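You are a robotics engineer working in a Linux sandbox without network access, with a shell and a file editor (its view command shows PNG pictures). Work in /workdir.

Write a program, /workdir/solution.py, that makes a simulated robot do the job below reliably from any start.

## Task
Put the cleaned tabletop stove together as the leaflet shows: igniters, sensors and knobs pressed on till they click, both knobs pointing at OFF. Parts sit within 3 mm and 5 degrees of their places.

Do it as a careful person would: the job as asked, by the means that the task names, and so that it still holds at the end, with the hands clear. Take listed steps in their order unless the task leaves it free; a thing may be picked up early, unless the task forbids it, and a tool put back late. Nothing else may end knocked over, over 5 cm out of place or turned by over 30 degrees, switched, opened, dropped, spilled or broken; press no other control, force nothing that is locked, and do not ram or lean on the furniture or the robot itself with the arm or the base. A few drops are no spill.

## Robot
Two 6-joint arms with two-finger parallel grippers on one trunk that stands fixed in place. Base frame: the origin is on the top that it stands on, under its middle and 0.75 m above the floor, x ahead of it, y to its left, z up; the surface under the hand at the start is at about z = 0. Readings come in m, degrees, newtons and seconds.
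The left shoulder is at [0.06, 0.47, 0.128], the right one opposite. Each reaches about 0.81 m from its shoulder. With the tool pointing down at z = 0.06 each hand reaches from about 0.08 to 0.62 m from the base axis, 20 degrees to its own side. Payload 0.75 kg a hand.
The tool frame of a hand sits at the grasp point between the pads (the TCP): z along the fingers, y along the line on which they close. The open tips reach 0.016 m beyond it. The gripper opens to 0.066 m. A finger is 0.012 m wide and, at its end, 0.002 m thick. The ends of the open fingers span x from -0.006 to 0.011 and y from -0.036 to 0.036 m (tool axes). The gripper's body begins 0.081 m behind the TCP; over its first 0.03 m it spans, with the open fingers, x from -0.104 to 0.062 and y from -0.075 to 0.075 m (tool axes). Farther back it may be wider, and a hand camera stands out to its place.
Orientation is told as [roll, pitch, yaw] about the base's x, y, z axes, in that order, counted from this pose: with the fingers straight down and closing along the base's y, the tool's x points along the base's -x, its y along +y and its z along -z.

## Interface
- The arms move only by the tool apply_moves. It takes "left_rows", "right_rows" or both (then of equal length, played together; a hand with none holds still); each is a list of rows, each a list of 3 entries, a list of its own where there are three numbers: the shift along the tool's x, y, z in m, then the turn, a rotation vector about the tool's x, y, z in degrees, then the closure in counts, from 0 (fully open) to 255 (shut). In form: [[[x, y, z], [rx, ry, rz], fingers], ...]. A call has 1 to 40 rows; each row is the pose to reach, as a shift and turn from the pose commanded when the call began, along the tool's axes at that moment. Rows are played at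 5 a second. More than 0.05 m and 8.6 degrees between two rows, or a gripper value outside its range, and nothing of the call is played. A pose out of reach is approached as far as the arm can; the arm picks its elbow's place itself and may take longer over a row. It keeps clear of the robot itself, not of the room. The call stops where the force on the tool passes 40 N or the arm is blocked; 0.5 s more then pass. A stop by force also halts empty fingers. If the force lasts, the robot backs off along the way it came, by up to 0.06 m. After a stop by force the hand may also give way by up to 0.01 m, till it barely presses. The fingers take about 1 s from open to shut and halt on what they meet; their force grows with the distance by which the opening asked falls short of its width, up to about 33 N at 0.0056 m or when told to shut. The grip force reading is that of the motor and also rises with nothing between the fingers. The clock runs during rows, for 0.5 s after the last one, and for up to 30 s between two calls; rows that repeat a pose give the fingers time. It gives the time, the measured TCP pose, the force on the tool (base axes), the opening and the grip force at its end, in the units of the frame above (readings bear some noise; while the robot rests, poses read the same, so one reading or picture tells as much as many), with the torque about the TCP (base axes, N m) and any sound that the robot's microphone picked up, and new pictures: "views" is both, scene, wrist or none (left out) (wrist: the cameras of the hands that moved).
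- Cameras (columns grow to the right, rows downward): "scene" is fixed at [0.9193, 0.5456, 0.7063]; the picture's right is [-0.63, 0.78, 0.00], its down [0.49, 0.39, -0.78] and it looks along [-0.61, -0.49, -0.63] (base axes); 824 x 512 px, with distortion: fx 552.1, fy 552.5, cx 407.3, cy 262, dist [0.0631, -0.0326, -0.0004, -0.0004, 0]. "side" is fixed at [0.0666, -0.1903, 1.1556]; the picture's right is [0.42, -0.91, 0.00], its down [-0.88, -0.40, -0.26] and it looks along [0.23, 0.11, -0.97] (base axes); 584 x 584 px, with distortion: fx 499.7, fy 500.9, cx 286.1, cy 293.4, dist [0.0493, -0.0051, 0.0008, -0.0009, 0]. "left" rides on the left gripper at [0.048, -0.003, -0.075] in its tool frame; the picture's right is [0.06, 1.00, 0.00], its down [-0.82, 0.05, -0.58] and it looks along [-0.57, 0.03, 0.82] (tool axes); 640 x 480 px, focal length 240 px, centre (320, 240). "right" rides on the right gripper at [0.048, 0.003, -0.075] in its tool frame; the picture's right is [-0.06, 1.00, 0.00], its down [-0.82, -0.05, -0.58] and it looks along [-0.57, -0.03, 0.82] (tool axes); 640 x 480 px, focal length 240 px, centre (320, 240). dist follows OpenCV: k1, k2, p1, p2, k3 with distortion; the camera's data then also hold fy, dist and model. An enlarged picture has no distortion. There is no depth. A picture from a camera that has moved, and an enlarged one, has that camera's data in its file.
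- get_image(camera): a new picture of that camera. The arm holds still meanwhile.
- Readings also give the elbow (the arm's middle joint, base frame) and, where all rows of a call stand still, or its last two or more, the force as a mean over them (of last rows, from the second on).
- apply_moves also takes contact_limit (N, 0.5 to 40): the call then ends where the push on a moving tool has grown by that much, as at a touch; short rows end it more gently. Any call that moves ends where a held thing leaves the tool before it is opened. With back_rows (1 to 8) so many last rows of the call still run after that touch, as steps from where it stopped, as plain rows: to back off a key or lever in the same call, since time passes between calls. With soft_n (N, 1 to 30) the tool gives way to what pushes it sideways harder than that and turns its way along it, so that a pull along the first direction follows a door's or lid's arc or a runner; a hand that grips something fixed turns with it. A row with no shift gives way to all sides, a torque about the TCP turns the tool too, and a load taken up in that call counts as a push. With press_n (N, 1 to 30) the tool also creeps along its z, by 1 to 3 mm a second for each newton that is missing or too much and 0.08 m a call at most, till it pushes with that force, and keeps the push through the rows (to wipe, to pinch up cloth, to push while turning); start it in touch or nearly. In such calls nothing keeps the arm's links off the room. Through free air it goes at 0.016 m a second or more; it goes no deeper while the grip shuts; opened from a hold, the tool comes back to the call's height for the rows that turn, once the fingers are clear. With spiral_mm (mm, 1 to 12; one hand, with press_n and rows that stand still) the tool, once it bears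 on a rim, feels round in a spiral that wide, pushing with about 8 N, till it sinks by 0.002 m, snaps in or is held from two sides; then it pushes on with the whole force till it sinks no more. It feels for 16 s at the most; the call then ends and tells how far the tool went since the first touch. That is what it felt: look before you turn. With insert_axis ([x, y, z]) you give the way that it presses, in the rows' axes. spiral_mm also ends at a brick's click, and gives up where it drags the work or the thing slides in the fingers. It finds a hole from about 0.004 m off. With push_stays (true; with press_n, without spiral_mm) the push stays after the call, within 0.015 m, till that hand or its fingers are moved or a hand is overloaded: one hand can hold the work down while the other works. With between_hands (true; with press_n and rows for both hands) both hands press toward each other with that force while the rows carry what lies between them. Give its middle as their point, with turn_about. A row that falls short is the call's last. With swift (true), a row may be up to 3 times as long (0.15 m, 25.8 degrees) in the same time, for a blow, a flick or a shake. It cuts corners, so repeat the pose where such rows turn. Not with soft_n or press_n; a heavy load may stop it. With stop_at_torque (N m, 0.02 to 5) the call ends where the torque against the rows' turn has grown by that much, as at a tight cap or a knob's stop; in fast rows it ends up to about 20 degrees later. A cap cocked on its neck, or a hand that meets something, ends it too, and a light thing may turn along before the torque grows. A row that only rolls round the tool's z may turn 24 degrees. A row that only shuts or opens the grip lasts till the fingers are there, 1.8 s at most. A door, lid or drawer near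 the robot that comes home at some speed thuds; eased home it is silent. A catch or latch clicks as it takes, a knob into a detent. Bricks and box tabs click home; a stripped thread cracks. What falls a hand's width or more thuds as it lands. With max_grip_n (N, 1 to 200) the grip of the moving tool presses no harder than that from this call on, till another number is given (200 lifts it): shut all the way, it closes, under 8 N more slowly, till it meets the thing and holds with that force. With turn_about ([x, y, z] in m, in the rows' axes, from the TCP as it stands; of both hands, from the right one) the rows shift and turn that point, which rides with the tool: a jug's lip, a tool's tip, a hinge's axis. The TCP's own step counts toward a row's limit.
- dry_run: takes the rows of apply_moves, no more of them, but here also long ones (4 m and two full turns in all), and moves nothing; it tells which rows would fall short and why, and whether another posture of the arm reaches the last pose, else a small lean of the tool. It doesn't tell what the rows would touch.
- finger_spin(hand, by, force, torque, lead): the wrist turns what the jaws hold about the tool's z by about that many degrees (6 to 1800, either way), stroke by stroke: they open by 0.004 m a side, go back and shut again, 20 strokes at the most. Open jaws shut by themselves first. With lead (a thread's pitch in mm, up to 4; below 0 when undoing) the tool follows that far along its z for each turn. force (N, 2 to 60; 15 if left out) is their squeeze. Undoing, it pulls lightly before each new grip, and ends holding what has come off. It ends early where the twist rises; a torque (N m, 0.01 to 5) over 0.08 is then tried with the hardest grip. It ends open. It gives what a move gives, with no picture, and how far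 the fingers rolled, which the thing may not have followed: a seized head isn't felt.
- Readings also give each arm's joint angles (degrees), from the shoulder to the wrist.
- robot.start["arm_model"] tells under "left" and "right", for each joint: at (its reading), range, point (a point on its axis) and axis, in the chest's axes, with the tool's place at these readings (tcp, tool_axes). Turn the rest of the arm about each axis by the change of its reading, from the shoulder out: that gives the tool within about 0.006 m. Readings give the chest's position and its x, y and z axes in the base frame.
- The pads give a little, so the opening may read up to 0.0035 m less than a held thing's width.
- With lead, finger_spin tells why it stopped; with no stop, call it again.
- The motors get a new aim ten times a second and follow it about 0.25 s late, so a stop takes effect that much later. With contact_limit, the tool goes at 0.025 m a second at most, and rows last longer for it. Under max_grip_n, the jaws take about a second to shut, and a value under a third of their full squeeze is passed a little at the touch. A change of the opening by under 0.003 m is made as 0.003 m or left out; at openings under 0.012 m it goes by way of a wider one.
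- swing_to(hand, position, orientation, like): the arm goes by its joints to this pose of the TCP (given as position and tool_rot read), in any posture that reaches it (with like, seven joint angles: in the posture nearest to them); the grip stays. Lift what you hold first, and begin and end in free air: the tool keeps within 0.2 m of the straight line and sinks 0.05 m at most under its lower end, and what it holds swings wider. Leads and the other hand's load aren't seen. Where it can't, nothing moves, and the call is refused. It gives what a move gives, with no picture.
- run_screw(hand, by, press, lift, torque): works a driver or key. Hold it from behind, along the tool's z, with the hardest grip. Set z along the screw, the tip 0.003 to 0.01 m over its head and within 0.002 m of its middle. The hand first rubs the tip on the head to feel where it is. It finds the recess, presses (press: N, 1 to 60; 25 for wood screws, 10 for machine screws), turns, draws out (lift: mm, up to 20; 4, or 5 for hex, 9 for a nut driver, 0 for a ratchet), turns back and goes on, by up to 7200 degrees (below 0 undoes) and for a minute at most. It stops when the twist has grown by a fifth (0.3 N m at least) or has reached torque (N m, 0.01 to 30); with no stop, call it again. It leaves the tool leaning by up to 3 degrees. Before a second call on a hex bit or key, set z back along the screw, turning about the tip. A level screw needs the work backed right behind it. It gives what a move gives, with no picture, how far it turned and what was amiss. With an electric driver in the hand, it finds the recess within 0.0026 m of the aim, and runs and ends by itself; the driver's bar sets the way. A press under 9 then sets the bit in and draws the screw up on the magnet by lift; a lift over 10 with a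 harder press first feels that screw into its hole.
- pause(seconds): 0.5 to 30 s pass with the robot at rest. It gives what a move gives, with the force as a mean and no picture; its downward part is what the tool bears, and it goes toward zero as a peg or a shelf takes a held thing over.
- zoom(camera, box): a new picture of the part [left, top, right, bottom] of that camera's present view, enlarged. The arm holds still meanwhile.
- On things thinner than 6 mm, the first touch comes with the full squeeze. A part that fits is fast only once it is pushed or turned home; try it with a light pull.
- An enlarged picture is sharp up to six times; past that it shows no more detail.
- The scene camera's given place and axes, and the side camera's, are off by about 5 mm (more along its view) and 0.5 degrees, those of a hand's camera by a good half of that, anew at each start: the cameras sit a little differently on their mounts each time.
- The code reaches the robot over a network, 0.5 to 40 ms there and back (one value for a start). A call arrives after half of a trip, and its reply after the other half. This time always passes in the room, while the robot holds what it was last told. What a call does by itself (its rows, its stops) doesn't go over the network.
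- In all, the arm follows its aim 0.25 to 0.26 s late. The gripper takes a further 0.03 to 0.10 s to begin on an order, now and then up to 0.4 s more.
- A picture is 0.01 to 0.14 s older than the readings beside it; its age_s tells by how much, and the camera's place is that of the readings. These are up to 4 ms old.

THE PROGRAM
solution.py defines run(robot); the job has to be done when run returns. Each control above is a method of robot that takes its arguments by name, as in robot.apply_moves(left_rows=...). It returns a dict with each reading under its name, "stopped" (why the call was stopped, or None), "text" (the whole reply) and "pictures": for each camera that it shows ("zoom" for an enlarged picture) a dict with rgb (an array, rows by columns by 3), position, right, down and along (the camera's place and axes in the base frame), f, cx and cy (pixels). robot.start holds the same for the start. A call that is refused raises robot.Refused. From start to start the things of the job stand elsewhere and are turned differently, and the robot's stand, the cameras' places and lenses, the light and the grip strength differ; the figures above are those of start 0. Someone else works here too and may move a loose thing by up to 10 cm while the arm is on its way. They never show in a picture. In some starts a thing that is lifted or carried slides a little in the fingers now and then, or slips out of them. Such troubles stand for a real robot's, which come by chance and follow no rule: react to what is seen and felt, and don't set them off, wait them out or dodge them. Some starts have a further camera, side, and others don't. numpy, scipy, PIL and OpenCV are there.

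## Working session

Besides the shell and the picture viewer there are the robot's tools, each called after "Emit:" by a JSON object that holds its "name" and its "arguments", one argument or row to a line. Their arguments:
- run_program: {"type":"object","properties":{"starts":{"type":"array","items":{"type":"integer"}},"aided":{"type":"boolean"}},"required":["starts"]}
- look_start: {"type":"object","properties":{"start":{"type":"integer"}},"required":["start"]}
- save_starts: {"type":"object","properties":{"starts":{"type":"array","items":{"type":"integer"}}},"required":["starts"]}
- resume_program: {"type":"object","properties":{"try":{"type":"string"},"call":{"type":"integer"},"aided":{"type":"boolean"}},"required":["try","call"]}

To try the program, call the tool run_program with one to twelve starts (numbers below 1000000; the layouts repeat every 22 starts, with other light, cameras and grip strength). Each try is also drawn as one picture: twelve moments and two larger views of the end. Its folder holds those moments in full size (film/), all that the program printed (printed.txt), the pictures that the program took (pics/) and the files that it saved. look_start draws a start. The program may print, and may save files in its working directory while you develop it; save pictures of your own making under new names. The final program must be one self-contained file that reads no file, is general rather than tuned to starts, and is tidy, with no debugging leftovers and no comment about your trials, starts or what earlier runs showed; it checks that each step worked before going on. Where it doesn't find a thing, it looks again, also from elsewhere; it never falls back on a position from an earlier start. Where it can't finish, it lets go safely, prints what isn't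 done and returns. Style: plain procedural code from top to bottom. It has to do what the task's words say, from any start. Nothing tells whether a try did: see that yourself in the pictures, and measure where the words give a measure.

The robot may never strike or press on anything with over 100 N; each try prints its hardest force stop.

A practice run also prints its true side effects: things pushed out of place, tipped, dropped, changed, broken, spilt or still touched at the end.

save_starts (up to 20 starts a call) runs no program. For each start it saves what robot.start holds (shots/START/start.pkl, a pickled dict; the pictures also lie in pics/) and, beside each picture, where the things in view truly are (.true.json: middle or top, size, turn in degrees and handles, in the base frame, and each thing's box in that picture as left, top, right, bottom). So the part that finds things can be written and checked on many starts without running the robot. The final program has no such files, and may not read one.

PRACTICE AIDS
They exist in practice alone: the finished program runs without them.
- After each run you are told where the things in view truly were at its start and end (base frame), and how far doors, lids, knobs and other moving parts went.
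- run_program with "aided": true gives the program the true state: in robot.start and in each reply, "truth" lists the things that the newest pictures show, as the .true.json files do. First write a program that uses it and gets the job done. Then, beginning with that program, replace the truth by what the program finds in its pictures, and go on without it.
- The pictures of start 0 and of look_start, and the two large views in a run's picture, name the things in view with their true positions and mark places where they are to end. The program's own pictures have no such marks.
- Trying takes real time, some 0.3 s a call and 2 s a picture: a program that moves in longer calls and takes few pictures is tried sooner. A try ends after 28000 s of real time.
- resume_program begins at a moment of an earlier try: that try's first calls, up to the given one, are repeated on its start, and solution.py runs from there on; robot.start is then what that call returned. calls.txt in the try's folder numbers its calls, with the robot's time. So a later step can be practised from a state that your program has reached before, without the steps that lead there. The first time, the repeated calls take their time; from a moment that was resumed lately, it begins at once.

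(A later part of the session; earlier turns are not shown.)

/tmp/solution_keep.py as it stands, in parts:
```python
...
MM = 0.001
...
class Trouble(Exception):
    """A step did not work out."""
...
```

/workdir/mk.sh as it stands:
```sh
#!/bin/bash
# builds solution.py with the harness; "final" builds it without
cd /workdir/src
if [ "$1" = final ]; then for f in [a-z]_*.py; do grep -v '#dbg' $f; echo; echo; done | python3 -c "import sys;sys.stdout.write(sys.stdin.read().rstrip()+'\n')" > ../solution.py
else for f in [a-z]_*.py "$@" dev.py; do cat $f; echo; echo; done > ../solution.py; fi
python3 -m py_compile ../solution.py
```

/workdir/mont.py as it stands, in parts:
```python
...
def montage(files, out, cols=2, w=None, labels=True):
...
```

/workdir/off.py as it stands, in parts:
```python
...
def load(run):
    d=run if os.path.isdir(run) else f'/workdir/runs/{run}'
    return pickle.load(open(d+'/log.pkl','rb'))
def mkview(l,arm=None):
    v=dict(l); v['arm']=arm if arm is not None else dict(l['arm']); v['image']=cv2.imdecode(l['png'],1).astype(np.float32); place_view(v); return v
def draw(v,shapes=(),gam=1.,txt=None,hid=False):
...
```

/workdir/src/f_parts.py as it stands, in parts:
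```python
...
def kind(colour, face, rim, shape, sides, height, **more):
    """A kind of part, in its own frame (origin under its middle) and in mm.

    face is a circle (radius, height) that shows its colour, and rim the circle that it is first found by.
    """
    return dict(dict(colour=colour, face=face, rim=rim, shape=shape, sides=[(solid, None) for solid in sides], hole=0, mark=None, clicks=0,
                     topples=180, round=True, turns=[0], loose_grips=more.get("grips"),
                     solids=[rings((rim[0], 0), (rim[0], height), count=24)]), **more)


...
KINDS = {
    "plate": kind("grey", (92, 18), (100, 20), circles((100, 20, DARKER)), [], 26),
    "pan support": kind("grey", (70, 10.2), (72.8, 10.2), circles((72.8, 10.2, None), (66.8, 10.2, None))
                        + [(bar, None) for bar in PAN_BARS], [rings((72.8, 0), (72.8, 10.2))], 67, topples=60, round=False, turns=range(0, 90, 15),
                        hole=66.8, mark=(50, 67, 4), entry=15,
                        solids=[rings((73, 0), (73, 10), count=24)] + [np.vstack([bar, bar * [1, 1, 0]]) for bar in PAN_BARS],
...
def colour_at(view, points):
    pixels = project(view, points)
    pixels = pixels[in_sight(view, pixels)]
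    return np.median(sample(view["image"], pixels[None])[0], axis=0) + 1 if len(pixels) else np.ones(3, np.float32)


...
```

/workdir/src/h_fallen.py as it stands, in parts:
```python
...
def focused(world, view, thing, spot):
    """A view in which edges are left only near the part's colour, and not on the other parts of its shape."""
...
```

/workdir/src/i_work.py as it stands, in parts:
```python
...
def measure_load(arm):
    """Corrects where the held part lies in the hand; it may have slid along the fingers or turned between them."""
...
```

```bash
cd /workdir && cat src/h_fallen.py src/i_work.py
```

```text
# ---------------------------------------------------------------- parts that are not where they should be

LEANS = ((-20, 0), (10, 18), (10, -18))  # the hand's lean and sideways lean for three looks at a spot, in degrees


def shape_facing(part, pose, view):
    """The outlines that a part in any pose shows to a camera."""
    facing = pose[:3, 2] @ unit(view["camera"][:3, 3] - pose[:3, 3])
    return part["sides"][:1] + (part["shape"] if facing > 0.3 else part["sides"][1:])


def resting(part, pose):
    """A part, turned as in this pose, with its middle over the origin and its lowest point at height zero."""
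    points = moved(pose, np.vstack([solid for solid, _ in part["sides"]]))
    return pose_of((*-points.mean(0)[:2], -points[:, 2].min())) @ pose


def ways_to_lie(part):
    return [resting(part, spin(azimuth) @ pose_of(turn=(0, tilt, 0)) @ spin(turn * DEG))
            for tilt in np.arange(0, part["topples"] + 1, 15) * DEG
            for azimuth in np.linspace(0, 2 * np.pi, 1 + int(23 * np.sin(tilt)), endpoint=False)
            for turn in part["turns"]]


def focused(world, view, thing, spot):
    """A view in which edges are left only near the part's colour, and not on the other parts of its shape."""
    part, image = KINDS[thing["name"]], view["image"]
    scale = MM * view["f"] / np.linalg.norm(view["camera"][:3, 3] - spot)
    twins = [solid for other in world["things"] if other is not thing and other["seen"]
             and KINDS[other["name"]]["rim"] == part["rim"] for solid in solids_of(other)]
    likely = coloured(cv2.blur(image, (3, 3)), np.median(image[view["hidden"]], axis=0), part["colour"])
    likely = cv2.GaussianBlur((likely & ~covered(view, twins, 3)).astype(np.float32), (0, 0), 1.5 * scale + 1)
    weight = np.clip(5 * likely, 0, 1)[..., None]
    image = weight * image + (1 - weight) * cv2.GaussianBlur(image, (0, 0), 6 * scale)
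    field = edge_field(image, ~view["hidden"])
    return dict(view, image=image, field=cv2.GaussianBlur(np.dstack([field.real, field.imag]).astype(np.float32), (0, 0), 1.8 * scale))


def edge_scores(view, shape, pose, shifts):
    """For each shift of a shape from this pose, how well its outline runs along the edges of a picture."""
    points, _, normals = (np.concatenate(column) for column in zip(*[outline(view, solid, pose) for solid, _ in shape]))
    few = slice(None, None, 1 + len(points) // 64)
    pixels = project(view, shifts[:, None] + moved(pose, points[few])).astype(np.float32)
    field = cv2.remap(view["field"], pixels, None, cv2.INTER_NEAREST)
    twice = (normals[few, 1] + 1j * normals[few, 0]) ** 2
    return (field[..., 0] @ twice.real + field[..., 1] @ twice.imag) / len(twice)


def detect_fallen(world, views, thing, spot, reach):
    """The best fit of a part in any pose within reach of a spot, on the table or on the stove, and how good it is."""
    part, views = KINDS[thing["name"]], [focused(world, view, thing, spot) for view in views]
    floor = height_map([moved(world["stove"], STOVE_SOLIDS[0])])
    steps = np.arange(-reach, reach, max(reach / 20, 3 * MM)) / MM
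    places = block(steps, steps, (0, 10, 20, 34)) + spot * [1, 1, 0]
    places[:, 2] += heights_at(floor, places)
    guesses = []
    for lie in ways_to_lie(part):
        pose = pose_of(spot) @ lie
        scores = sum(edge_scores(view, shape_facing(part, pose, view), pose, places - spot) for view in views)
        guesses.append((scores.max(), pose_of(places[scores.argmax()]) @ lie))
    fits = []
    for _, pose in sorted(guesses, key=lambda guess: -guess[0])[:30]:
        for slack in (5 * MM, 2 * MM):
            spread = [slack] * 3 + [12 * DEG] * 2 + [10 * DEG if part["mark"] else 1e-6]
            pose, share = fit_shape(views, shape_facing(part, pose, views[0]), pose, spread, slack)
        depth = depth_in(floor, moved(pose, np.vstack([solid for solid, _ in part["sides"]])))
        fits.append((pose, share - 0.02 * max(depth / MM - 4, 0) - 0.002 * max(-depth / MM, 0)))
    return sorted(fits, key=lambda fit: -fit[1]) if RAW else max(fits, key=lambda fit: fit[1])  #dbg
    return max(fits, key=lambda fit: fit[1])
RAW=False  #dbg


def look_closely(world, arm, thing, spot):
    """Searches round a spot for a thing in any pose: first from afar, then from near its likeliest place."""
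    part = KINDS[thing["name"]]
    size = part["rim"][0] * MM
    for distance, reach in ((0.24 + size, 0.07 + size / 2), (0.16 + 1.3 * size, 0.02)):
        views = [look_at(world, arm, spot, distance, lean * DEG, sideways * DEG) for lean, sideways in LEANS]
        views = [view for view in views if view]
        pose, merit = detect_fallen(world, views, thing, spot, reach) if len(views) > 1 else (None, 0)
        dbg('closely',thing['name'],[v['id'] for v in views],spot,round(reach,3),round(merit,2),*([] if pose is None else [pose[:3,3],round(tilt_of(pose)/DEG)]))  #dbg
        if merit < 0.35:
            return
        spot = moved(pose, part["sides"][0][0].mean(0))
    if merit > 0.55:
        if part["round"]:
            pose = pose_of(pose[:3, 3]) @ spin(np.arctan2(pose[1, 2], pose[0, 2])) @ pose_of(turn=(0, tilt_of(pose), 0))
        thing.update(pose=pose, seen=True, fallen=True)
        if tilt_of(pose) < 10 * DEG and abs(pose[2, 3]) < 6 * MM:
            standing, share = detect(dict(views[0], hidden=~covered(views[0], solids_of(thing), 12)), thing["name"])
            if share > 0.6:
                thing.update(pose=standing, fallen=False)


def find(world, thing):
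    """Looks for a thing that is not in its known place, beginning where it was last seen; tells if it was found."""
    last = thing["pose"][:3, 3] if thing["pose"] is not None else np.array([0.3, 0, 0])
    spots = [(arm, last[0], last[1], 0.33) for arm in world["arms"]] + survey_spots(world, FURTHER_SPOTS)
    spots.sort(key=lambda spot: np.hypot(*(spot[1:3] - last[:2])) + 0.01 * np.hypot(*(spot[1:3] - spot[0]["shoulder"][:2])))
    if not thing["fallen"]:
        survey(world, spots, [thing])
    for arm, x, y, _ in spots:
        if not thing["seen"]:
            look_closely(world, arm, thing, np.array([x, y, 0.03]))
    return thing["seen"]


def mislay(thing, pose):
    """Notes that a thing may lie in any way somewhere under this pose."""
    thing.update(pose=pose_of(pose[:3, 3] * [1, 1, 0]), seen=False, fallen=True)
# ---------------------------------------------------------------- taking and fitting a part

# Offsets from its place at which a part is tried in turn.
SEARCH = [np.zeros(3)] * 2 + [r * MM * heading(k * np.pi / 3) for r in (1.5, 3) for k in (0, 3, 1, 4, 2, 5)]


def frame_for(thing):
    return WHOLE if KINDS[thing["name"]]["hole"] else NEARER


def take(world, thing, plan):
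    """Grips a thing, after two looks on the way down; returns False instead if they show that something was moved."""
    arm = plan["arm"]
    planned = [(other, other["pose"]) for other in world["things"] if other["pose"] is not None]
    top = max(solid[:, 2].max() for solid in solids_of(thing))
    for clearance in (max(0.09 - top, 0.045), 0.018):
        hand = thing["pose"] @ plan["turn"] @ plan["grip"]
        hand = raised(hand, top + clearance - hand[2, 3])
        if clearance > 0.04:
            travel(world, arm, hand, plan["opening"])
        else:
            follow(arm, arc(arm, hand_at(arm), hand, 0.015))
        take_stock(world, look(arm, frame_for(thing)), thing)
        if not thing["seen"] or any(np.abs(other["pose"] - pose)[:3].dot([0.02, 0, 0, 1]).max() > 7 * MM for other, pose in planned):
            dbg('MOVED')  #dbg
            return False
    lower(arm, thing["pose"] @ plan["turn"] @ plan["grip"])
    set_fingers(arm, 0)
    dbg('gap',arm['gap'],round(plan['held'],4),arm['reply'][arm['name']+'_gripper_force'])  #dbg
    if abs(arm["gap"] - plan["held"]) > 1.6 * MM:
        mislay(thing, thing["pose"])
        raise Trouble("the grip missed it")
    arm["load"], arm["in_hand"] = thing, inverse(hand_at(arm)) @ thing["pose"] @ plan["turn"]
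    arm["in_hand"][1, 3] = inverse(plan["grip"])[1, 3]
    return True


def measure_load(arm):
    """Corrects where the held part lies in the hand; it may have slid along the fingers or turned between them."""
    view = look(arm, frame_for(arm["load"]))
    shape = [(moved(arm["in_hand"], solid), change) for solid, change in KINDS[arm["load"]["name"]]["shape"]]
    spread = [1.2 * MM, 0.8 * MM, 0.6 * MM, 0.7 * DEG, 2 * DEG, 0.3 * DEG]
    best, slip, most = 0.45, np.eye(4), 0
    for x, y, z, turn in itertools.product((0, -2, 2), (0, -1.5, 1.5), (0, 1.5, 3, 5), (0, -6, 6)):
        guess = view["hand"] @ pose_of(np.array([x, y, z]) * MM, (0, turn * DEG, 0))
        pose, share = fit_shape([view], shape, guess, spread, 1.5 * MM)
        change = inverse(view["hand"]) @ pose
        merit = share - np.abs([change[0, 3] / MM, change[2, 3] / MM, turn_of(change)[1] / DEG]) @ (0.015, 0.03, 0.008)
        most = max(most, share)
        if merit > best and share > 0.58:
            best, slip = merit, change
    dbg('in hand',view['id'],round(best,2),round(most,2),slip[:3,3]/MM,turn_of(slip)/DEG,arm['gap'])  #dbg
    arm["in_hand"] = slip @ arm["in_hand"]
    return most


def load_at(arm):
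    return hand_at(arm) @ arm["in_hand"]


def sink(arm, place, entry):
    """Lowers the held part until it rests, steering it to a place while it is above the entry height.

    Returns how high above that place it then is.
    """
    point, home, free = arm["in_hand"][:3, 3], place @ inverse(arm["in_hand"]), arm["push"]
    for _ in range(24):
        height = (load_at(arm) - place)[2, 3]
        if height < 0.5 * MM:
            break
        if arm["push"] < free + 3.5:
            drop = 4 * MM if 5 * MM < height < entry - 3 * MM else 2.3 * MM
            step_down(arm, raised(home, height - drop) if height > entry else raised(hand_at(arm), -drop), point)
        else:
            play(arm, [arm["aim"] + lead_for(arm, point, 2.5)] * 2)
            if (load_at(arm) - place)[2, 3] > height - 0.6 * MM:
                break
        dbg('  sink',(load_at(arm)-place)[:3,3]/MM,arm['push'])  #dbg
    dbg('rests',(load_at(arm)-place)[:3,3]/MM,arm['push'],free)  #dbg
    return (load_at(arm) - place)[2, 3]


def clicked(arm):
    return arm["sounds"].rfind("snap") > arm["sounds"].rfind("pop")


def press(arm):
    """Pushes down harder and harder, within what the arm allows, until there is a click."""
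    for _ in range(9):
        if clicked(arm) or arm["push"] > 29:
            break
        play(arm, [arm["aim"] + lead_for(arm, (0, 0, 0), 4)] * 2)
        dbg('  press',hand_at(arm)[:3,3]/MM,arm['push'])  #dbg
    dbg('pressed',arm['push'],arm['sounds'])  #dbg


def let_go(arm, opening):
    """Stops pushing, opens the fingers and lifts them clear."""
    relax(arm)
    arm["load"] = None
    set_fingers(arm, opening)
    follow(arm, arc(arm, hand_at(arm), raised(hand_at(arm), 0.05), 0.012))


def put(world, plan, place, offsets):
    """Carries the held part to a place and lowers it there, trying these offsets in turn if it meets a rim."""
    arm, thing = plan["arm"], plan["arm"]["load"]
    part = KINDS[thing["name"]]
    entry = part["entry"] * MM
    for offset in offsets:
        target = pose_of(offset) @ place
        travel(world, arm, raised(target @ inverse(arm["in_hand"]), 0.062 if part["hole"] else entry + 0.028))
        if abs(arm["gap"] - plan["held"]) > 2.5 * MM:
            raise Trouble("it has shifted in the fingers")
        measure_load(arm)
        lower(arm, raised(target @ inverse(arm["in_hand"]), entry + 2.5 * MM), arm["in_hand"][:3, 3])
        if sink(arm, target, entry) < (5.5 if part["clicks"] else 2.6) * MM:
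            return
    raise Trouble("it would not go in")


def sits_right(arm, thing, place):
    """Looks whether a part sits at its place, from two heights if need be."""
    part = KINDS[thing["name"]]
    spread = [2 * MM, 2 * MM, 0.3 * MM, 0.3 * DEG, 0.3 * DEG, 4 * DEG if part["mark"] else 1e-6]
    for again in (False, True):
        if again:
            follow(arm, arc(arm, hand_at(arm), raised(hand_at(arm), 0.03)))
        view = look(arm, frame_for(thing))
        pose, share = fit_shape([view], part["shape"], place, spread, 4 * MM)
        off = inverse(place) @ pose
        dbg('check',view['id'],round(share,2),(pose-place)[:3,3]/MM,turn_of(off)/DEG)  #dbg
        thing.update(pose=pose if share > 0.5 else place, seen=share > 0.5, fallen=share <= 0.5)
        if share > 0.5 and np.hypot(*off[:2, 3]) < 2.4 * MM and abs(yaw_of(off)) < 3 * DEG:
            return True
    return False


def install(world, thing, plan):
    """Puts the held part on its seat, presses it till it clicks if it is to, and checks it."""
    arm, part, place = plan["arm"], KINDS[thing["name"]], plan["place"]
    arm["sounds"] = ""
    put(world, plan, place, SEARCH)
    if part["clicks"]:
        press(arm)
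    thing["pose"] = place
    let_go(arm, plan["opening"])
    right = sits_right(arm, thing, place)
    for _ in range(3 if part["clicks"] else 0):
        if thing["seen"] and not (right and clicked(arm)):
            lower(arm, raised(place @ plan["grip"], part["clicks"] * MM))
            set_fingers(arm, 0)
            press(arm)
            let_go(arm, plan["opening"])
            right = sits_right(arm, thing, place)
    if not (clicked(arm) if part["clicks"] else right):
        raise Trouble("it did not click" if part["clicks"] else "it does not sit right")
    if not right:
        print("The %s has clicked, but was not seen to sit exactly right." % thing["name"])
    thing["fitted"] = True


def set_down(world, plan, place):
    """Puts the held part on the table, feeling for it since the part may hang lower than thought."""
    arm = plan["arm"]
    hand = place @ inverse(arm["in_hand"])
    travel(world, arm, raised(hand, 0.07))
    lower(arm, raised(hand, 0.04), arm["in_hand"][:3, 3])
    sink(arm, place, 0.035)
    mislay(arm["load"], load_at(arm))
    let_go(arm, plan["opening"])


def recover(world, plan):
    """Frees the hand after a trouble; what it still holds goes back on the table."""
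    arm, thing = plan["arm"], plan["arm"]["load"]
    if thing and arm["gap"] > plan["held"] / 2:
        try:
            follow(arm, arc(arm, hand_at(arm), raised(hand_at(arm), 0.05)))
            set_down(world, plan, plan["place"] if thing["fallen"] else thing["pose"] @ plan["turn"])
        except Trouble as trouble:
            print("putting back the %s: %s" % (thing["name"], trouble))
    if arm["load"]:
        mislay(thing, load_at(arm))
    if arm["closure"] == 255:
        let_go(arm, plan["opening"])


# ---------------------------------------------------------------- the job

def seats(x, z, y=0):
    return [pose_of(np.array([x, side * BURNER_Y + y, z]) * MM) for side in (1, -1)]


def leaflet():
    """The leaflet's steps: the parts' names with their seats on the stove, the left burner's before the right's."""
    steps = [("flame sensor", seats(PIN[0], PLATE_TOP, -PIN[1])), ("igniter", seats(PIN[0], PLATE_TOP, PIN[1])),
             ("drip ring", seats(0, 0))]
    for name, z in (("burner base", 4.8), ("flame ring", 27.5), ("burner cap", 37.5)):
        steps += [(size + name, [seat]) for size, seat in zip(("large ", "small "), seats(0, z))]
    return steps + [("pan support", seats(0, 0)), ("bezel", seats(VALVE_X, 0)), ("knob", seats(VALVE_X, 8))]


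def fill_seat(world, name, seat):
    """Fits a part of this kind on a seat of the stove, trying again after troubles."""
    things = [thing for thing in world["things"] if thing["name"] == name and not thing["fitted"]]
    TAG[0]=name  #dbg
    for _ in range(10):
        plan = None
        try:
            if not all(find(world, thing) for thing in things):
                break
            thing = max(things, key=lambda thing: thing["pose"][1, 3] + 10 * thing["pose"][2, 3])
            plan = plan_fitting(world, thing, world["stove"] @ seat)
            direct = plan["cost"] < 40 and not thing["fallen"]
            if not direct:
                plan = plan_aside(world, thing, world["stove"] @ seat)
            if plan["cost"] > 200:
                plan = None
                raise Trouble("there is no room to grip it")
            dbg('==' if direct else '=aside=',name,plan['arm']['name'],round(plan['cost'],1),'pitch',round(np.arctan2(-plan['grip'][0,2],-plan['grip'][2,2])/DEG),thing['pose'][:3,3],*([] if direct else ['to',plan['place'][:3,3],'tilt',round(tilt_of(plan['place'])/DEG)]))  #dbg
            if not take(world, thing, plan):
                continue
            if direct:
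                return install(world, thing, plan)
            set_down(world, plan, plan["place"])
        except Trouble as trouble:
            print("%s: %s" % (name, trouble))
            dbg('TROUBLE',name,trouble)  #dbg
            if plan:
                recover(world, plan)
    raise Trouble("the %s could not be fitted" % name)


def run(robot):
    arms = [new_arm(robot, name) for name in ("left", "right")]
    steps = [(name, seat) for name, places in leaflet() for seat in places]
    world = None
    try:
        for arm in arms:
            swing(arm, parking_pose(arm))
        world = new_world(arms, calibrate(arms))
        LOG['world']=world; dbg('stove',world['stove'][:3,3],yaw_of(world['stove'])/DEG,*[a['offsets']/DEG for a in arms])  #dbg
        survey(world, survey_spots(world, SURVEY_SPOTS), world["things"])
        while steps:
            fill_seat(world, *steps[0])
            steps.pop(0)
        print("The stove is put together.")
    except Trouble as trouble:
        print("Stopped: %s. Not fitted: %s." % (trouble, ", ".join(name for name, _ in steps)))
    for arm in arms if world else []:
        try:
            carry(world, arm, parking_pose(arm))
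        except Trouble as trouble:
            print("parking the %s arm: %s" % (arm["name"], trouble))
```

```bash
cd /workdir && cat src/dev.py src/exp6.py tmp/ff.py off.py && ls runs | tail -30 && cat tmp/st.py
```

```text
# ================= development harness =================
import pickle as _pickle, time as _time
LOG=dict(views=[],moves=[],notes=[]); TAG=['']; NCALL=[0]
def dbg(*a):
    t=' '.join(np.array2string(x,precision=1 if np.abs(x).max()>.7 or x.size<3 or np.abs(x).max()<.05 else 3,suppress_small=True) if isinstance(x,np.ndarray) else str(x) for x in a); LOG['notes'].append((NCALL[0],t)); open('dbg.txt','a').write('%d %s\n'%(NCALL[0],t))
_look=look; _take=take_readings
def _armstate(arm): return {k:(v.copy() if hasattr(v,'copy') else v) for k,v in arm.items() if k not in('robot','reply','load')}
def look(arm,box=WHOLE):
    import inspect
    v=_look(arm,box)
    ok,jpg=cv2.imencode('.png',v['image'].astype(np.uint8))
    LOG['views'].append(dict(tag=TAG[0],caller=inspect.stack()[1].function,png=jpg,arm=_armstate(arm),box=box,nmove=len(LOG['moves']),truth=_TR[0],load=arm['load'] and arm['load']['name'],things=[dict(t) for t in LOG['world']['things']] if 'world' in LOG else None,stove=LOG['world']['stove'] if 'world' in LOG else None,**{k:v[k] for k in('f','gap','centre','joints')}))
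    v['id']=len(LOG['views'])-1; LOG['views'][-1]['call']=NCALL[0]; LOG['views'][-1]['told']=v.get('told')
    return v
def take_readings(arm,reply):
    _take(arm,reply)
    LOG['moves'].append(dict(tag=TAG[0],name=arm['name'],joints=arm['joints'],aim=arm.get('aim'),call=NCALL[0],offsets=arm['offsets'],reply={k:v for k,v in reply.items() if k not in('pictures','truth','text','arm_model')}))
_TR=[None]
class _Spy:
    def __init__(s,r): s._r=r; s.start=r.start; s.Refused=r.Refused
    def __getattr__(s,n):
        f=getattr(s._r,n)
        def g(**kw):
            NCALL[0]+=1; r=f(**kw)
            if r.get('stopped') or r.get('heard') or 'out of reach' in r['text']: dbg('   reply:',r.get('stopped'),r.get('heard'),[l for l in r['text'].split('\n') if 'reach' in l])
            if r.get('truth'): _TR[0]=r['truth']
            return r
        return g
_run=run
def run(robot):
    np.set_printoptions(precision=4,suppress=True,linewidth=200)
    LOG['truth0']=robot.start.get('truth')
    try: _run(_Spy(robot))
    finally:
        w=LOG.pop('world',None)
        if w: LOG['stove']=w['stove']; LOG['things']=w['things']
        _pickle.dump(LOG,open('log.pkl','wb'))
# experiment: drop every part once on its way, note how it lands, go on whatever happens
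RNG=[None]; ARMED=[False]
_order=order
def order(arm,control,**kw):
    import inspect
    key=arm['name']+'_rows'
    if ARMED[0] and arm['load'] and control=='apply_moves' and any(f.function=='carry' for f in inspect.stack()[:5]):
        ARMED[0]=False
        rows=kw[key]; k=int(RNG[0].integers(3,len(rows))); rows=[list(r) for r in (rows+rows[-1:]*2)[:k+2]]
        for r in rows[k:]: r[2]=max(0,int(255*(1-(arm['gap']+.012)/FULL_GAP)))
        before=tcp_pose(arm,arm['aim']); _order(arm,control,**{key:rows},views='none')
        arm['aim']=tcp_joints(arm,before@pose_of(rows[-1][0],np.array(rows[-1][1])*DEG))
        dbg('DROP',arm['load']['name'],k,len(kw[key]),load_at(arm)[:3,3],'from',arm['load']['pose'][:3,3])
        set_fingers(arm,0)
        raise Trouble('the held thing left the tool')
    _order(arm,control,**kw)
def run(robot):
    RNG[0]=np.random.default_rng(int(abs(robot.start['left_position'][0]*1e5)+abs(robot.start['right_position'][1]*1e7)))
    arms = [new_arm(robot, name) for name in ("left", "right")]
    for arm in arms: swing(arm, parking_pose(arm))
    world = new_world(arms, calibrate(arms)); LOG['world']=world
    survey(world, survey_spots(world, SURVEY_SPOTS), world["things"])
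    for name,seat in [(name, seat) for name, places in leaflet() for seat in places]:
        TAG[0]=name; seat=world['stove']@seat
        things=[t for t in world['things'] if t['name']==name and not t['fitted']]
        try:
            for t in things: find(world,t)
            thing=max(things,key=lambda t:t['pose'][1,3]); plan=plan_move(world,thing,seat); arm=plan['arm']
            ARMED[0]=RNG[0].random()<.5
            try: install(world,thing,plan,seat); continue
            except Trouble as t:
                dbg('TROUBLE',name,t); at=load_at(arm)[:3,3] if arm['load'] else None; ARMED[0]=False
                recover(world,plan)
            if at is not None:
                for dist,lean in((.24,0),(.22,20)):
                    hand=viewing_pose(arm,(at[0],at[1],.04),dist,0,lean*DEG)
                    if hand is not None:
                        travel(world,arm,hand,FULL_GAP); v=look(arm,WHOLE); T=[(t['name'],t['centre'],t['tilt'],t['yaw']) for t in (_TR[0] or []) if name.split()[-1] in t['name']]
                        v=look(arm,NEARER); take_stock(world,v)
                dbg('LANDED',name,v['id'],thing['seen'],T)
            if thing['seen']: fill_seat(world,name,seat)
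            else: thing.update(fitted=True,pose=pose_of((at[0],at[1],.06*(abs(at[1]-world['stove'][1,3])<.19))))
        except Trouble as t:
            dbg('GAVE UP',name,t)
            if things: things[0]['fitted']=True
import sys,time; sys.path.insert(0,'/workdir')
from off import *
cases=[(23,55,'large burner base'),(38,63,'small burner base'),(26,62,'large burner base'),(26,68,'small burner base'),(26,74,'large flame ring'),(26,229,'knob'),(23,49,'drip ring'),(25,54,'drip ring'),(26,209,'pan support'),(22,30,'flame sensor'),(26,38,'igniter'),(31,41,'igniter'),(39,29,'flame sensor'),(39,35,'igniter'),(39,41,'igniter'),(25,68,'large flame ring'),(26,28,'flame sensor'),(31,47,'igniter'),(31,69,'large burner base'),(26,84,'large burner cap')]
if len(sys.argv)>1: cases=[cases[int(a)] for a in sys.argv[1:]]
ims=[]; rng=np.random.default_rng(0)
for s,i,n in cases:
    L=load('021_start%d'%s); T=[t for t in L['views'][i-1]['truth'] if t['name'].replace('stove ','')==n]; t=max(T,key=lambda t:t['tilt']+t['centre'][2]*(-1 if (s,i)==(31,47) else 1)-(100 if (s,i)==(31,47) and t['tilt'] else 0)); c=np.array(t['centre'])
    views=[mkview(L['views'][k]) for k in(i-2,i)]
    if not all(in_sight(v,project(v,c+.03*np.array([[1,1,0],[-1,-1,0],[1,-1,0],[-1,1,0]]))).all() for v in views) or n in('drip ring','pan support'): views=[mkview(L['views'][k]) for k in(i-3,i-1)]
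    l=L['views'][i]; world=dict(stove=l['stove'],things=l['things']); t0=time.time()
    fits=detect_fallen(world,views,dict(name=n),np.array([*(c[:2]+rng.normal(0,.02,2)),.04]))
    H=KINDS[n]['solids'][0][:,2].max() if n!='pan support' else .067
    mid=lambda p: moved(p,(0,0,H/2))
    out=[];
    for p,sh,sc in fits:
        if not any(np.linalg.norm(mid(p)-mid(q))<.004 and p[:3,2]@q[:3,2]>.95 for q,_,_ in out): out.append((p,sh,sc))
    print(s,i,n,'tilt',t['tilt'],'%.1fs'%(time.time()-t0),' | '.join('%.2f sc%.2f d%s t%d'%(sh,sc,np.round((mid(p)-c)/MM).astype(int),tilt_of(p)/DEG) for p,sh,sc in out[:3]),flush=True)
    v=views[0]; p=project(v,c); R=int(v['f']*(.1 if n in('drip ring','pan support') else .05)/np.linalg.norm(v['camera'][:3,3]-c)); k=300/(2*R)
    z=dict(v,image=cv2.warpAffine(v['image'],np.array([[k,0,150-k*p[0]+k/2-.5],[0,k,150-k*p[1]+k/2-.5]]),(300,300),flags=cv2.INTER_CUBIC).clip(0,255),f=v['f']*k,centre=(v['centre']-p)*k+150); place_view(z)
    ims.append(draw(z,[(shape_facing(KINDS[n],q,v),q) for q,_,_ in out[:1]],1,'%d/%d %.2f'%(s,i,out[0][1])))
mont.montage(ims,'tmp/a.png',5,300)
"""offline helpers: loads the sources and logs"""
import pickle,sys,glob,os,numpy as np,cv2,mont
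np.set_printoptions(precision=4,suppress=True,linewidth=200)
for _f in sorted(glob.glob('/workdir/src/[a-z]_*.py')): exec(compile(open(_f).read(),_f,'exec'))
def dbg(*a): pass
def load(run):
    d=run if os.path.isdir(run) else f'/workdir/runs/{run}'
    return pickle.load(open(d+'/log.pkl','rb'))
def mkview(l,arm=None):
    v=dict(l); v['arm']=arm if arm is not None else dict(l['arm']); v['image']=cv2.imdecode(l['png'],1).astype(np.float32); place_view(v); return v
def draw(v,shapes=(),gam=1.,txt=None,hid=False):
    im=(255*(v['image'][:,:,::-1]/255)**gam).astype(np.uint8).copy()
    if hid:
        c,_=cv2.findContours(v['hidden'].astype(np.uint8),cv2.RETR_LIST,cv2.CHAIN_APPROX_NONE); cv2.drawContours(im,c,-1,(0,255,255),1)
    for k,(shape,pose) in enumerate(shapes):
        for sol in shape:
            P,px,n=outline(v,sol[0],pose,5); px=px[in_sight(v,px)]
            for p in px: cv2.circle(im,tuple(((p-.5)*16).astype(int)),12,[(0,255,0),(255,0,255),(255,255,0),(0,0,255)][k%4],-1,cv2.LINE_AA,4)
    if txt: cv2.putText(im,txt,(4,20),0,.6,(0,255,0),2)
    return im
021_start25
021_start26
021_start31
021_start38
021_start39
022_start44
022_start45
022_start46
022_start47
022_start49
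022_start50
022_start51
022_start53
022_start55
022_start57
022_start60
022_start61
023_start66
023_start67
023_start68
023_start69
023_start70
023_start71
023_start72
023_start73
023_start75
023_start77
023_start79
023_start82
024_start75
import sys,glob,re,numpy as np,collections
def nums(s): return [float(x) for x in re.findall(r'-?\d+\.?\d*(?:e-?\d+)?',s)]
R=[]
for d in sorted(sum((glob.glob('/workdir/runs/%s*'%a) for a in sys.argv[1].split(',')),[])):
    cur=None
    for l in open(d+'/dbg.txt'):
        c,t=l.split(' ',1)
        m=re.match(r'== (.*) (left|right) (\S+) pitch (\S+)',t)
        if m: cur=dict(run=d.split('/')[-1].replace('_start','/'),call=c,name=m[1],arm=m[2],cost=float(m[3]),pitch=int(m[4]),rests=[],hand=[],check=[],pressed=[],tr=[]); R.append(cur)
        elif cur:
            for k,p in(('rests','rests'),('hand','in hand'),('check','check'),('pressed','pressed')):
                if t.startswith(p): cur[k].append(nums(t)+(['snap' in t] if k=='pressed' else []))
            if t.startswith('TROUBLE'): cur['tr'].append(t[8:60].strip())
by=collections.defaultdict(list)
for r in R:
    if r['check']: by[r['name'].replace('large ','').replace('small ','')].append(r)
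for k,v in by.items():
    h=np.array([r['hand'][0][1] for r in v]); z=np.array([r['rests'][-1][2] for r in v]); c=np.array([r['check'][-1][1] for r in v]); o=np.array([np.hypot(*r['check'][-1][2:4]) for r in v])
    print('%-13s n%d retries %d | hand share %.2f min %.2f | rest z %.1f±%.1f [%.1f %.1f] | check %.2f min %.2f off %.1f max %.1f'%(k,len(v),sum(len(r['rests'])>1 for r in v),h.mean(),h.min(),z.mean(),z.std(),z.min(),z.max(),c.mean(),c.min(),o.mean(),o.max()),'| press %.0f max %.0f, again %d'%(np.mean([r['pressed'][0][0] for r in v]),max(r['pressed'][0][0] for r in v),sum(len(r['pressed'])>1 for r in v)) if v[0]['pressed'] else '')
for r in R:
    if len(r['rests'])>1 or len(r['check'])>1 or len(r['pressed'])>1 or any('short' not in t and 'moved' not in t for t in r['tr']):
        print(r['run'],r['call'],r['name'],r['arm'][0],r['pitch'],'rests',[round(x[2],1) for x in r['rests']],'hand',[(int(h[0]),h[1])+tuple(round(x,1) for x in (h[3],h[5],h[7])) for h in r['hand'][:1]],[(int(c[0]),c[1],round(np.hypot(*c[2:4]),1)) for c in r['check']] if len(r['check'])>1 else '',len(r['pressed']) or '',*r['tr'])
print(sorted(collections.Counter(r['pitch'] for r in R if r['check']).items()))
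```

```bash
cd /workdir && python3 - <<'E'
import re
p='src/i_work.py'; s=open(p).read()
s=s.replace('''        if abs(arm["gap"] - plan["held"]) > 2.5 * MM:
            raise Trouble("it has shifted in the fingers")
        measure_load(arm)
''','''        if abs(arm["gap"] - plan["held"]) > 2.5 * MM or measure_load(arm) < part["shown"]:
            raise Trouble("it has shifted in the fingers")
''')
s=s.replace('''    """Corrects where the held part lies in the hand; it may have slid along the fingers or turned between them."""
''','''    """Corrects where the held part lies in the hand; it may have slid along the fingers or turned between them.

    Returns the share of its outline that was found.
    """
''')
open(p,'w').write(s)
p='src/f_parts.py'; s=open(p).read()
s=s.replace("topples=180, round=True,","topples=180, shown=0.3, round=True,")
s=s.replace("hole=66.8, mark=(50, 67, 4), entry=15,","hole=66.8, mark=(50, 67, 4), entry=15, shown=0.55,")
open(p,'w').write(s)
p='tmp/ff.py'; s=open(p).read()
s=s.replace("from off import *","from off import *\nimport off; off.RAW=True")
s=s.replace("np.array([*(c[:2]+rng.normal(0,.02,2)),.04]))","np.array([*(c[:2]+rng.normal(0,.02,2)),.04]),.07+KINDS[n]['rim'][0]*MM/2)")
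s=s.replace("for p,sh,sc in fits:","for p,sh in fits:\n        sc=0")
s=s.replace("sc%.2f ","%.0f ")
open(p,'w').write(s)
E
./mk.sh && time python3 tmp/ff.py
```

```text
23 55 large burner base tilt 180 9.3s 0.78 0 d[ 2 -1 -1] t179 | 0.72 0 d[ 3 -2  3] t167 | 0.31 0 d[-1  0 -2] t52
38 63 small burner base tilt 152 8.0s 0.69 0 d[-1 -1 -1] t149 | 0.46 0 d[ 3 -4 -7] t69 | 0.44 0 d[-1  0  3] t164
26 62 large burner base tilt 48 8.0s 0.69 0 d[-2  3 -2] t47 | 0.41 0 d[23 -1  5] t131 | 0.40 0 d[-1 -5 11] t158
26 68 small burner base tilt 16 6.9s 0.77 0 d[-2  3 -2] t15 | 0.59 0 d[-1  6 -3] t23 | 0.49 0 d[-4  9  0] t36
26 74 large flame ring tilt 90 6.5s 0.58 0 d[  66 -114   52] t58 | 0.45 0 d[-27 -96  55] t97 | 0.44 0 d[  45 -100   66] t120
26 229 knob tilt 90 18.6s 0.35 0 d[ 52 -26  61] t53 | 0.32 0 d[ 55 -30  57] t31 | 0.31 0 d[ 60 -28  66] t25
23 49 drip ring tilt 33 3.6s 0.81 0 d[-2 -2 -1] t33 | 0.56 0 d[ 0 -5 -8] t32 | 0.34 0 d[-5 -3  8] t42
25 54 drip ring tilt 27 3.4s 0.86 0 d[-7 -6  4] t27 | 0.50 0 d[-1 -5  1] t22 | 0.47 0 d[-10  -4  13] t24
26 209 pan support tilt 9 14.3s 0.44 0 d[  5  -1 -10] t1 | 0.40 0 d[  6  -7 -15] t2 | 0.38 0 d[ 44 -68  51] t45
22 30 flame sensor tilt 91 6.0s 0.77 0 d[54 54 14] t37 | 0.74 0 d[54 52 16] t41 | 0.70 0 d[55 54 13] t34
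26 38 igniter tilt 90 7.6s 0.84 0 d[-3  3 -1] t90 | 0.58 0 d[-10   0  -2] t93 | 0.56 0 d[-3  4  0] t40
31 41 igniter tilt 60 6.0s 0.91 0 d[ 41 -26   4] t0 | 0.74 0 d[ 4  2 -4] t117 | 0.63 0 d[ 6  3 -9] t96
39 29 flame sensor tilt 90 6.7s 0.82 0 d[24  6 10] t35 | 0.72 0 d[27  1  2] t36 | 0.69 0 d[23  4 10] t34
39 35 igniter tilt 74 6.1s 0.93 0 d[-1  1 -3] t79 | 0.78 0 d[0 0 6] t93 | 0.78 0 d[0 1 6] t58
39 41 igniter tilt 90 6.5s 0.86 0 d[-1  0 -1] t89 | 0.57 0 d[-12   0   1] t83 | 0.54 0 d[ 29 -44   4] t143
25 68 large flame ring tilt 0 6.3s 0.90 0 d[-4 -6 -1] t1 | 0.68 0 d[-3 -6  8] t167 | 0.59 0 d[-2 -7  1] t47
26 28 flame sensor tilt 0 6.2s 0.77 0 d[-68  58 -56] t74 | 0.77 0 d[-69  61 -61] t77 | 0.70 0 d[16 28  2] t29
31 47 igniter tilt 0 5.9s 0.80 0 d[4 1 0] t0 | 0.48 0 d[ 57 -55   7] t147 | 0.48 0 d[ 70 -49   9] t47
31 69 large burner base tilt 0 6.8s 0.83 0 d[ 5  0 -1] t1 | 0.61 0 d[ 8 -4  6] t68 | 0.60 0 d[12 -9  2] t86
26 84 large burner cap tilt 0 6.2s 0.97 0 d[-3  3 -1] t4 | 0.90 0 d[-3  3 -2] t20
real	2m30.783s
user	2m26.909s
sys	0m11.013s
```

View /workdir/tmp/a.png

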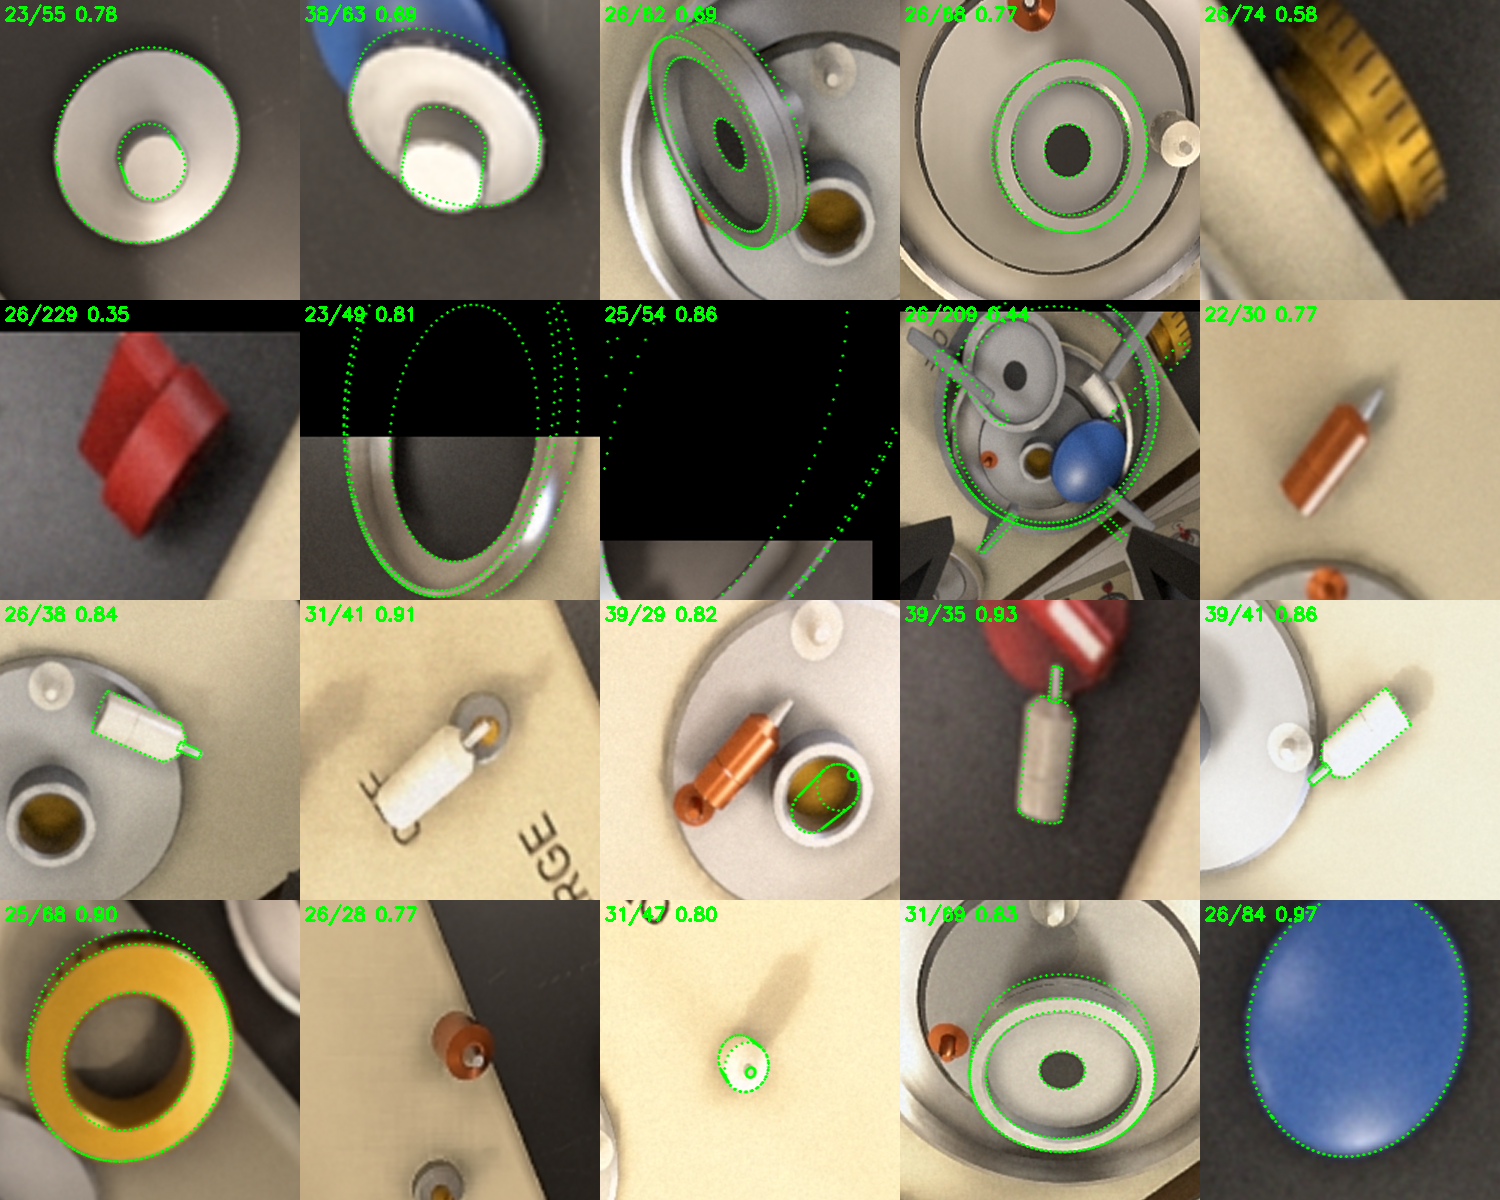

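```bash
cd /workdir && cat > tmp/fm.py <<'E'
import sys,time; sys.path.insert(0,'/workdir')
from off import *
cases=[(26,74,'large flame ring'),(26,229,'knob'),(22,30,'flame sensor'),(39,29,'flame sensor'),(26,28,'flame sensor'),(31,41,'igniter')]
ims=[]
for s,i,n in cases:
    L=load('021_start%d'%s); T=[t for t in L['views'][i-1]['truth'] if t['name'].replace('stove ','')==n]; t=max(T,key=lambda t:t['tilt']+t['centre'][2]); c=np.array(t['centre'])
    v=mkview(L['views'][i]); l=L['views'][i]; world=dict(stove=l['stove'],things=l['things'])
    g=np.median(v['image'][v['hidden']],axis=0); col=colour_at(v,c[None])
    print(n,'grey',g,v['hidden'].mean(),'col',col,cv2.cvtColor((col/g).reshape(1,1,3).astype(np.float32),cv2.COLOR_RGB2HSV),[ (t['name'],t['seen'],t['pose'][:3,3].round(2)) for t in l['things'] if KINDS[t['name']]['rim']==KINDS[n]['rim'] and t['pose'] is not None],c)
    f=focused(world,v,dict(name=n),c); ims+= [draw(v,hid=True),draw(f)]
mont.montage(ims,'tmp/a.png',4,400)
E
python3 tmp/fm.py
```

```text
large flame ring grey [49. 45. 42.] 0.18840494791666668 col [163.9375 122.625   37.5625] [[[44.8082  0.7327  3.3457]]] [('large flame ring', False, array([ 0.32,  0.39, -0.  ]))] [0.434 0.142 0.028]
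knob grey [43. 39. 37.] 0.18792317708333334 col [187.5508  65.2285  58.3633] [[[2.0502 0.6384 4.3616]]] [('knob', np.False_, array([ 0.22,  0.06, -0.  ])), ('knob', np.True_, array([ 0.21, -0.13, -0.  ]))] [0.249 0.071 0.017]
flame sensor grey [53. 48. 40.] 0.212421875 col [217.123  150.3076 108.4277] [[[18.2132  0.3383  4.0967]]] [('flame sensor', np.True_, array([ 0.18, -0.04,  0.  ])), ('flame sensor', False, array([0.19, 0.01, 0.  ])), ('igniter', np.True_, array([ 0.25, -0.05,  0.  ])), ('igniter', np.True_, array([ 0.18, -0.08,  0.  ]))] [ 0.376 -0.02   0.064]
flame sensor grey [70. 63. 59.] 0.189580078125 col [197.1406  97.8125  43.0312] [[[23.6681  0.741   2.8163]]] [('flame sensor', np.True_, array([ 0.14, -0.09,  0.  ])), ('flame sensor', False, array([ 0.13, -0.  ,  0.  ])), ('igniter', np.True_, array([ 0.19, -0.  ,  0.  ])), ('igniter', np.True_, array([ 0.19, -0.04,  0.  ]))] [0.354 0.032 0.069]
flame sensor grey [42. 37. 30.] 0.20391927083333333 col [151.4512  78.0449  37.2295] [[[22.0298  0.6559  3.606 ]]] [('flame sensor', np.True_, array([ 0.2 , -0.07,  0.  ])), ('flame sensor', np.False_, array([ 0.18, -0.03, -0.  ])), ('igniter', np.True_, array([ 0.26, -0.12,  0.  ])), ('igniter', np.True_, array([ 0.23, -0.02,  0.  ]))] [0.288 0.002 0.075]
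igniter grey [62. 54. 43.] 0.18198567708333332 col [232.5  218.75 183.75] [[[205.4939   0.1224   4.2733]]] [('flame sensor', False, array([ 0.41, -0.09,  0.06])), ('flame sensor', np.False_, array([ 0.3 , -0.22,  0.06])), ('igniter', np.True_, array([ 0.2 , -0.17,  0.  ])), ('igniter', np.False_, array([ 0.23, -0.16,  0.  ]))] [ 0.324 -0.064  0.071]
```

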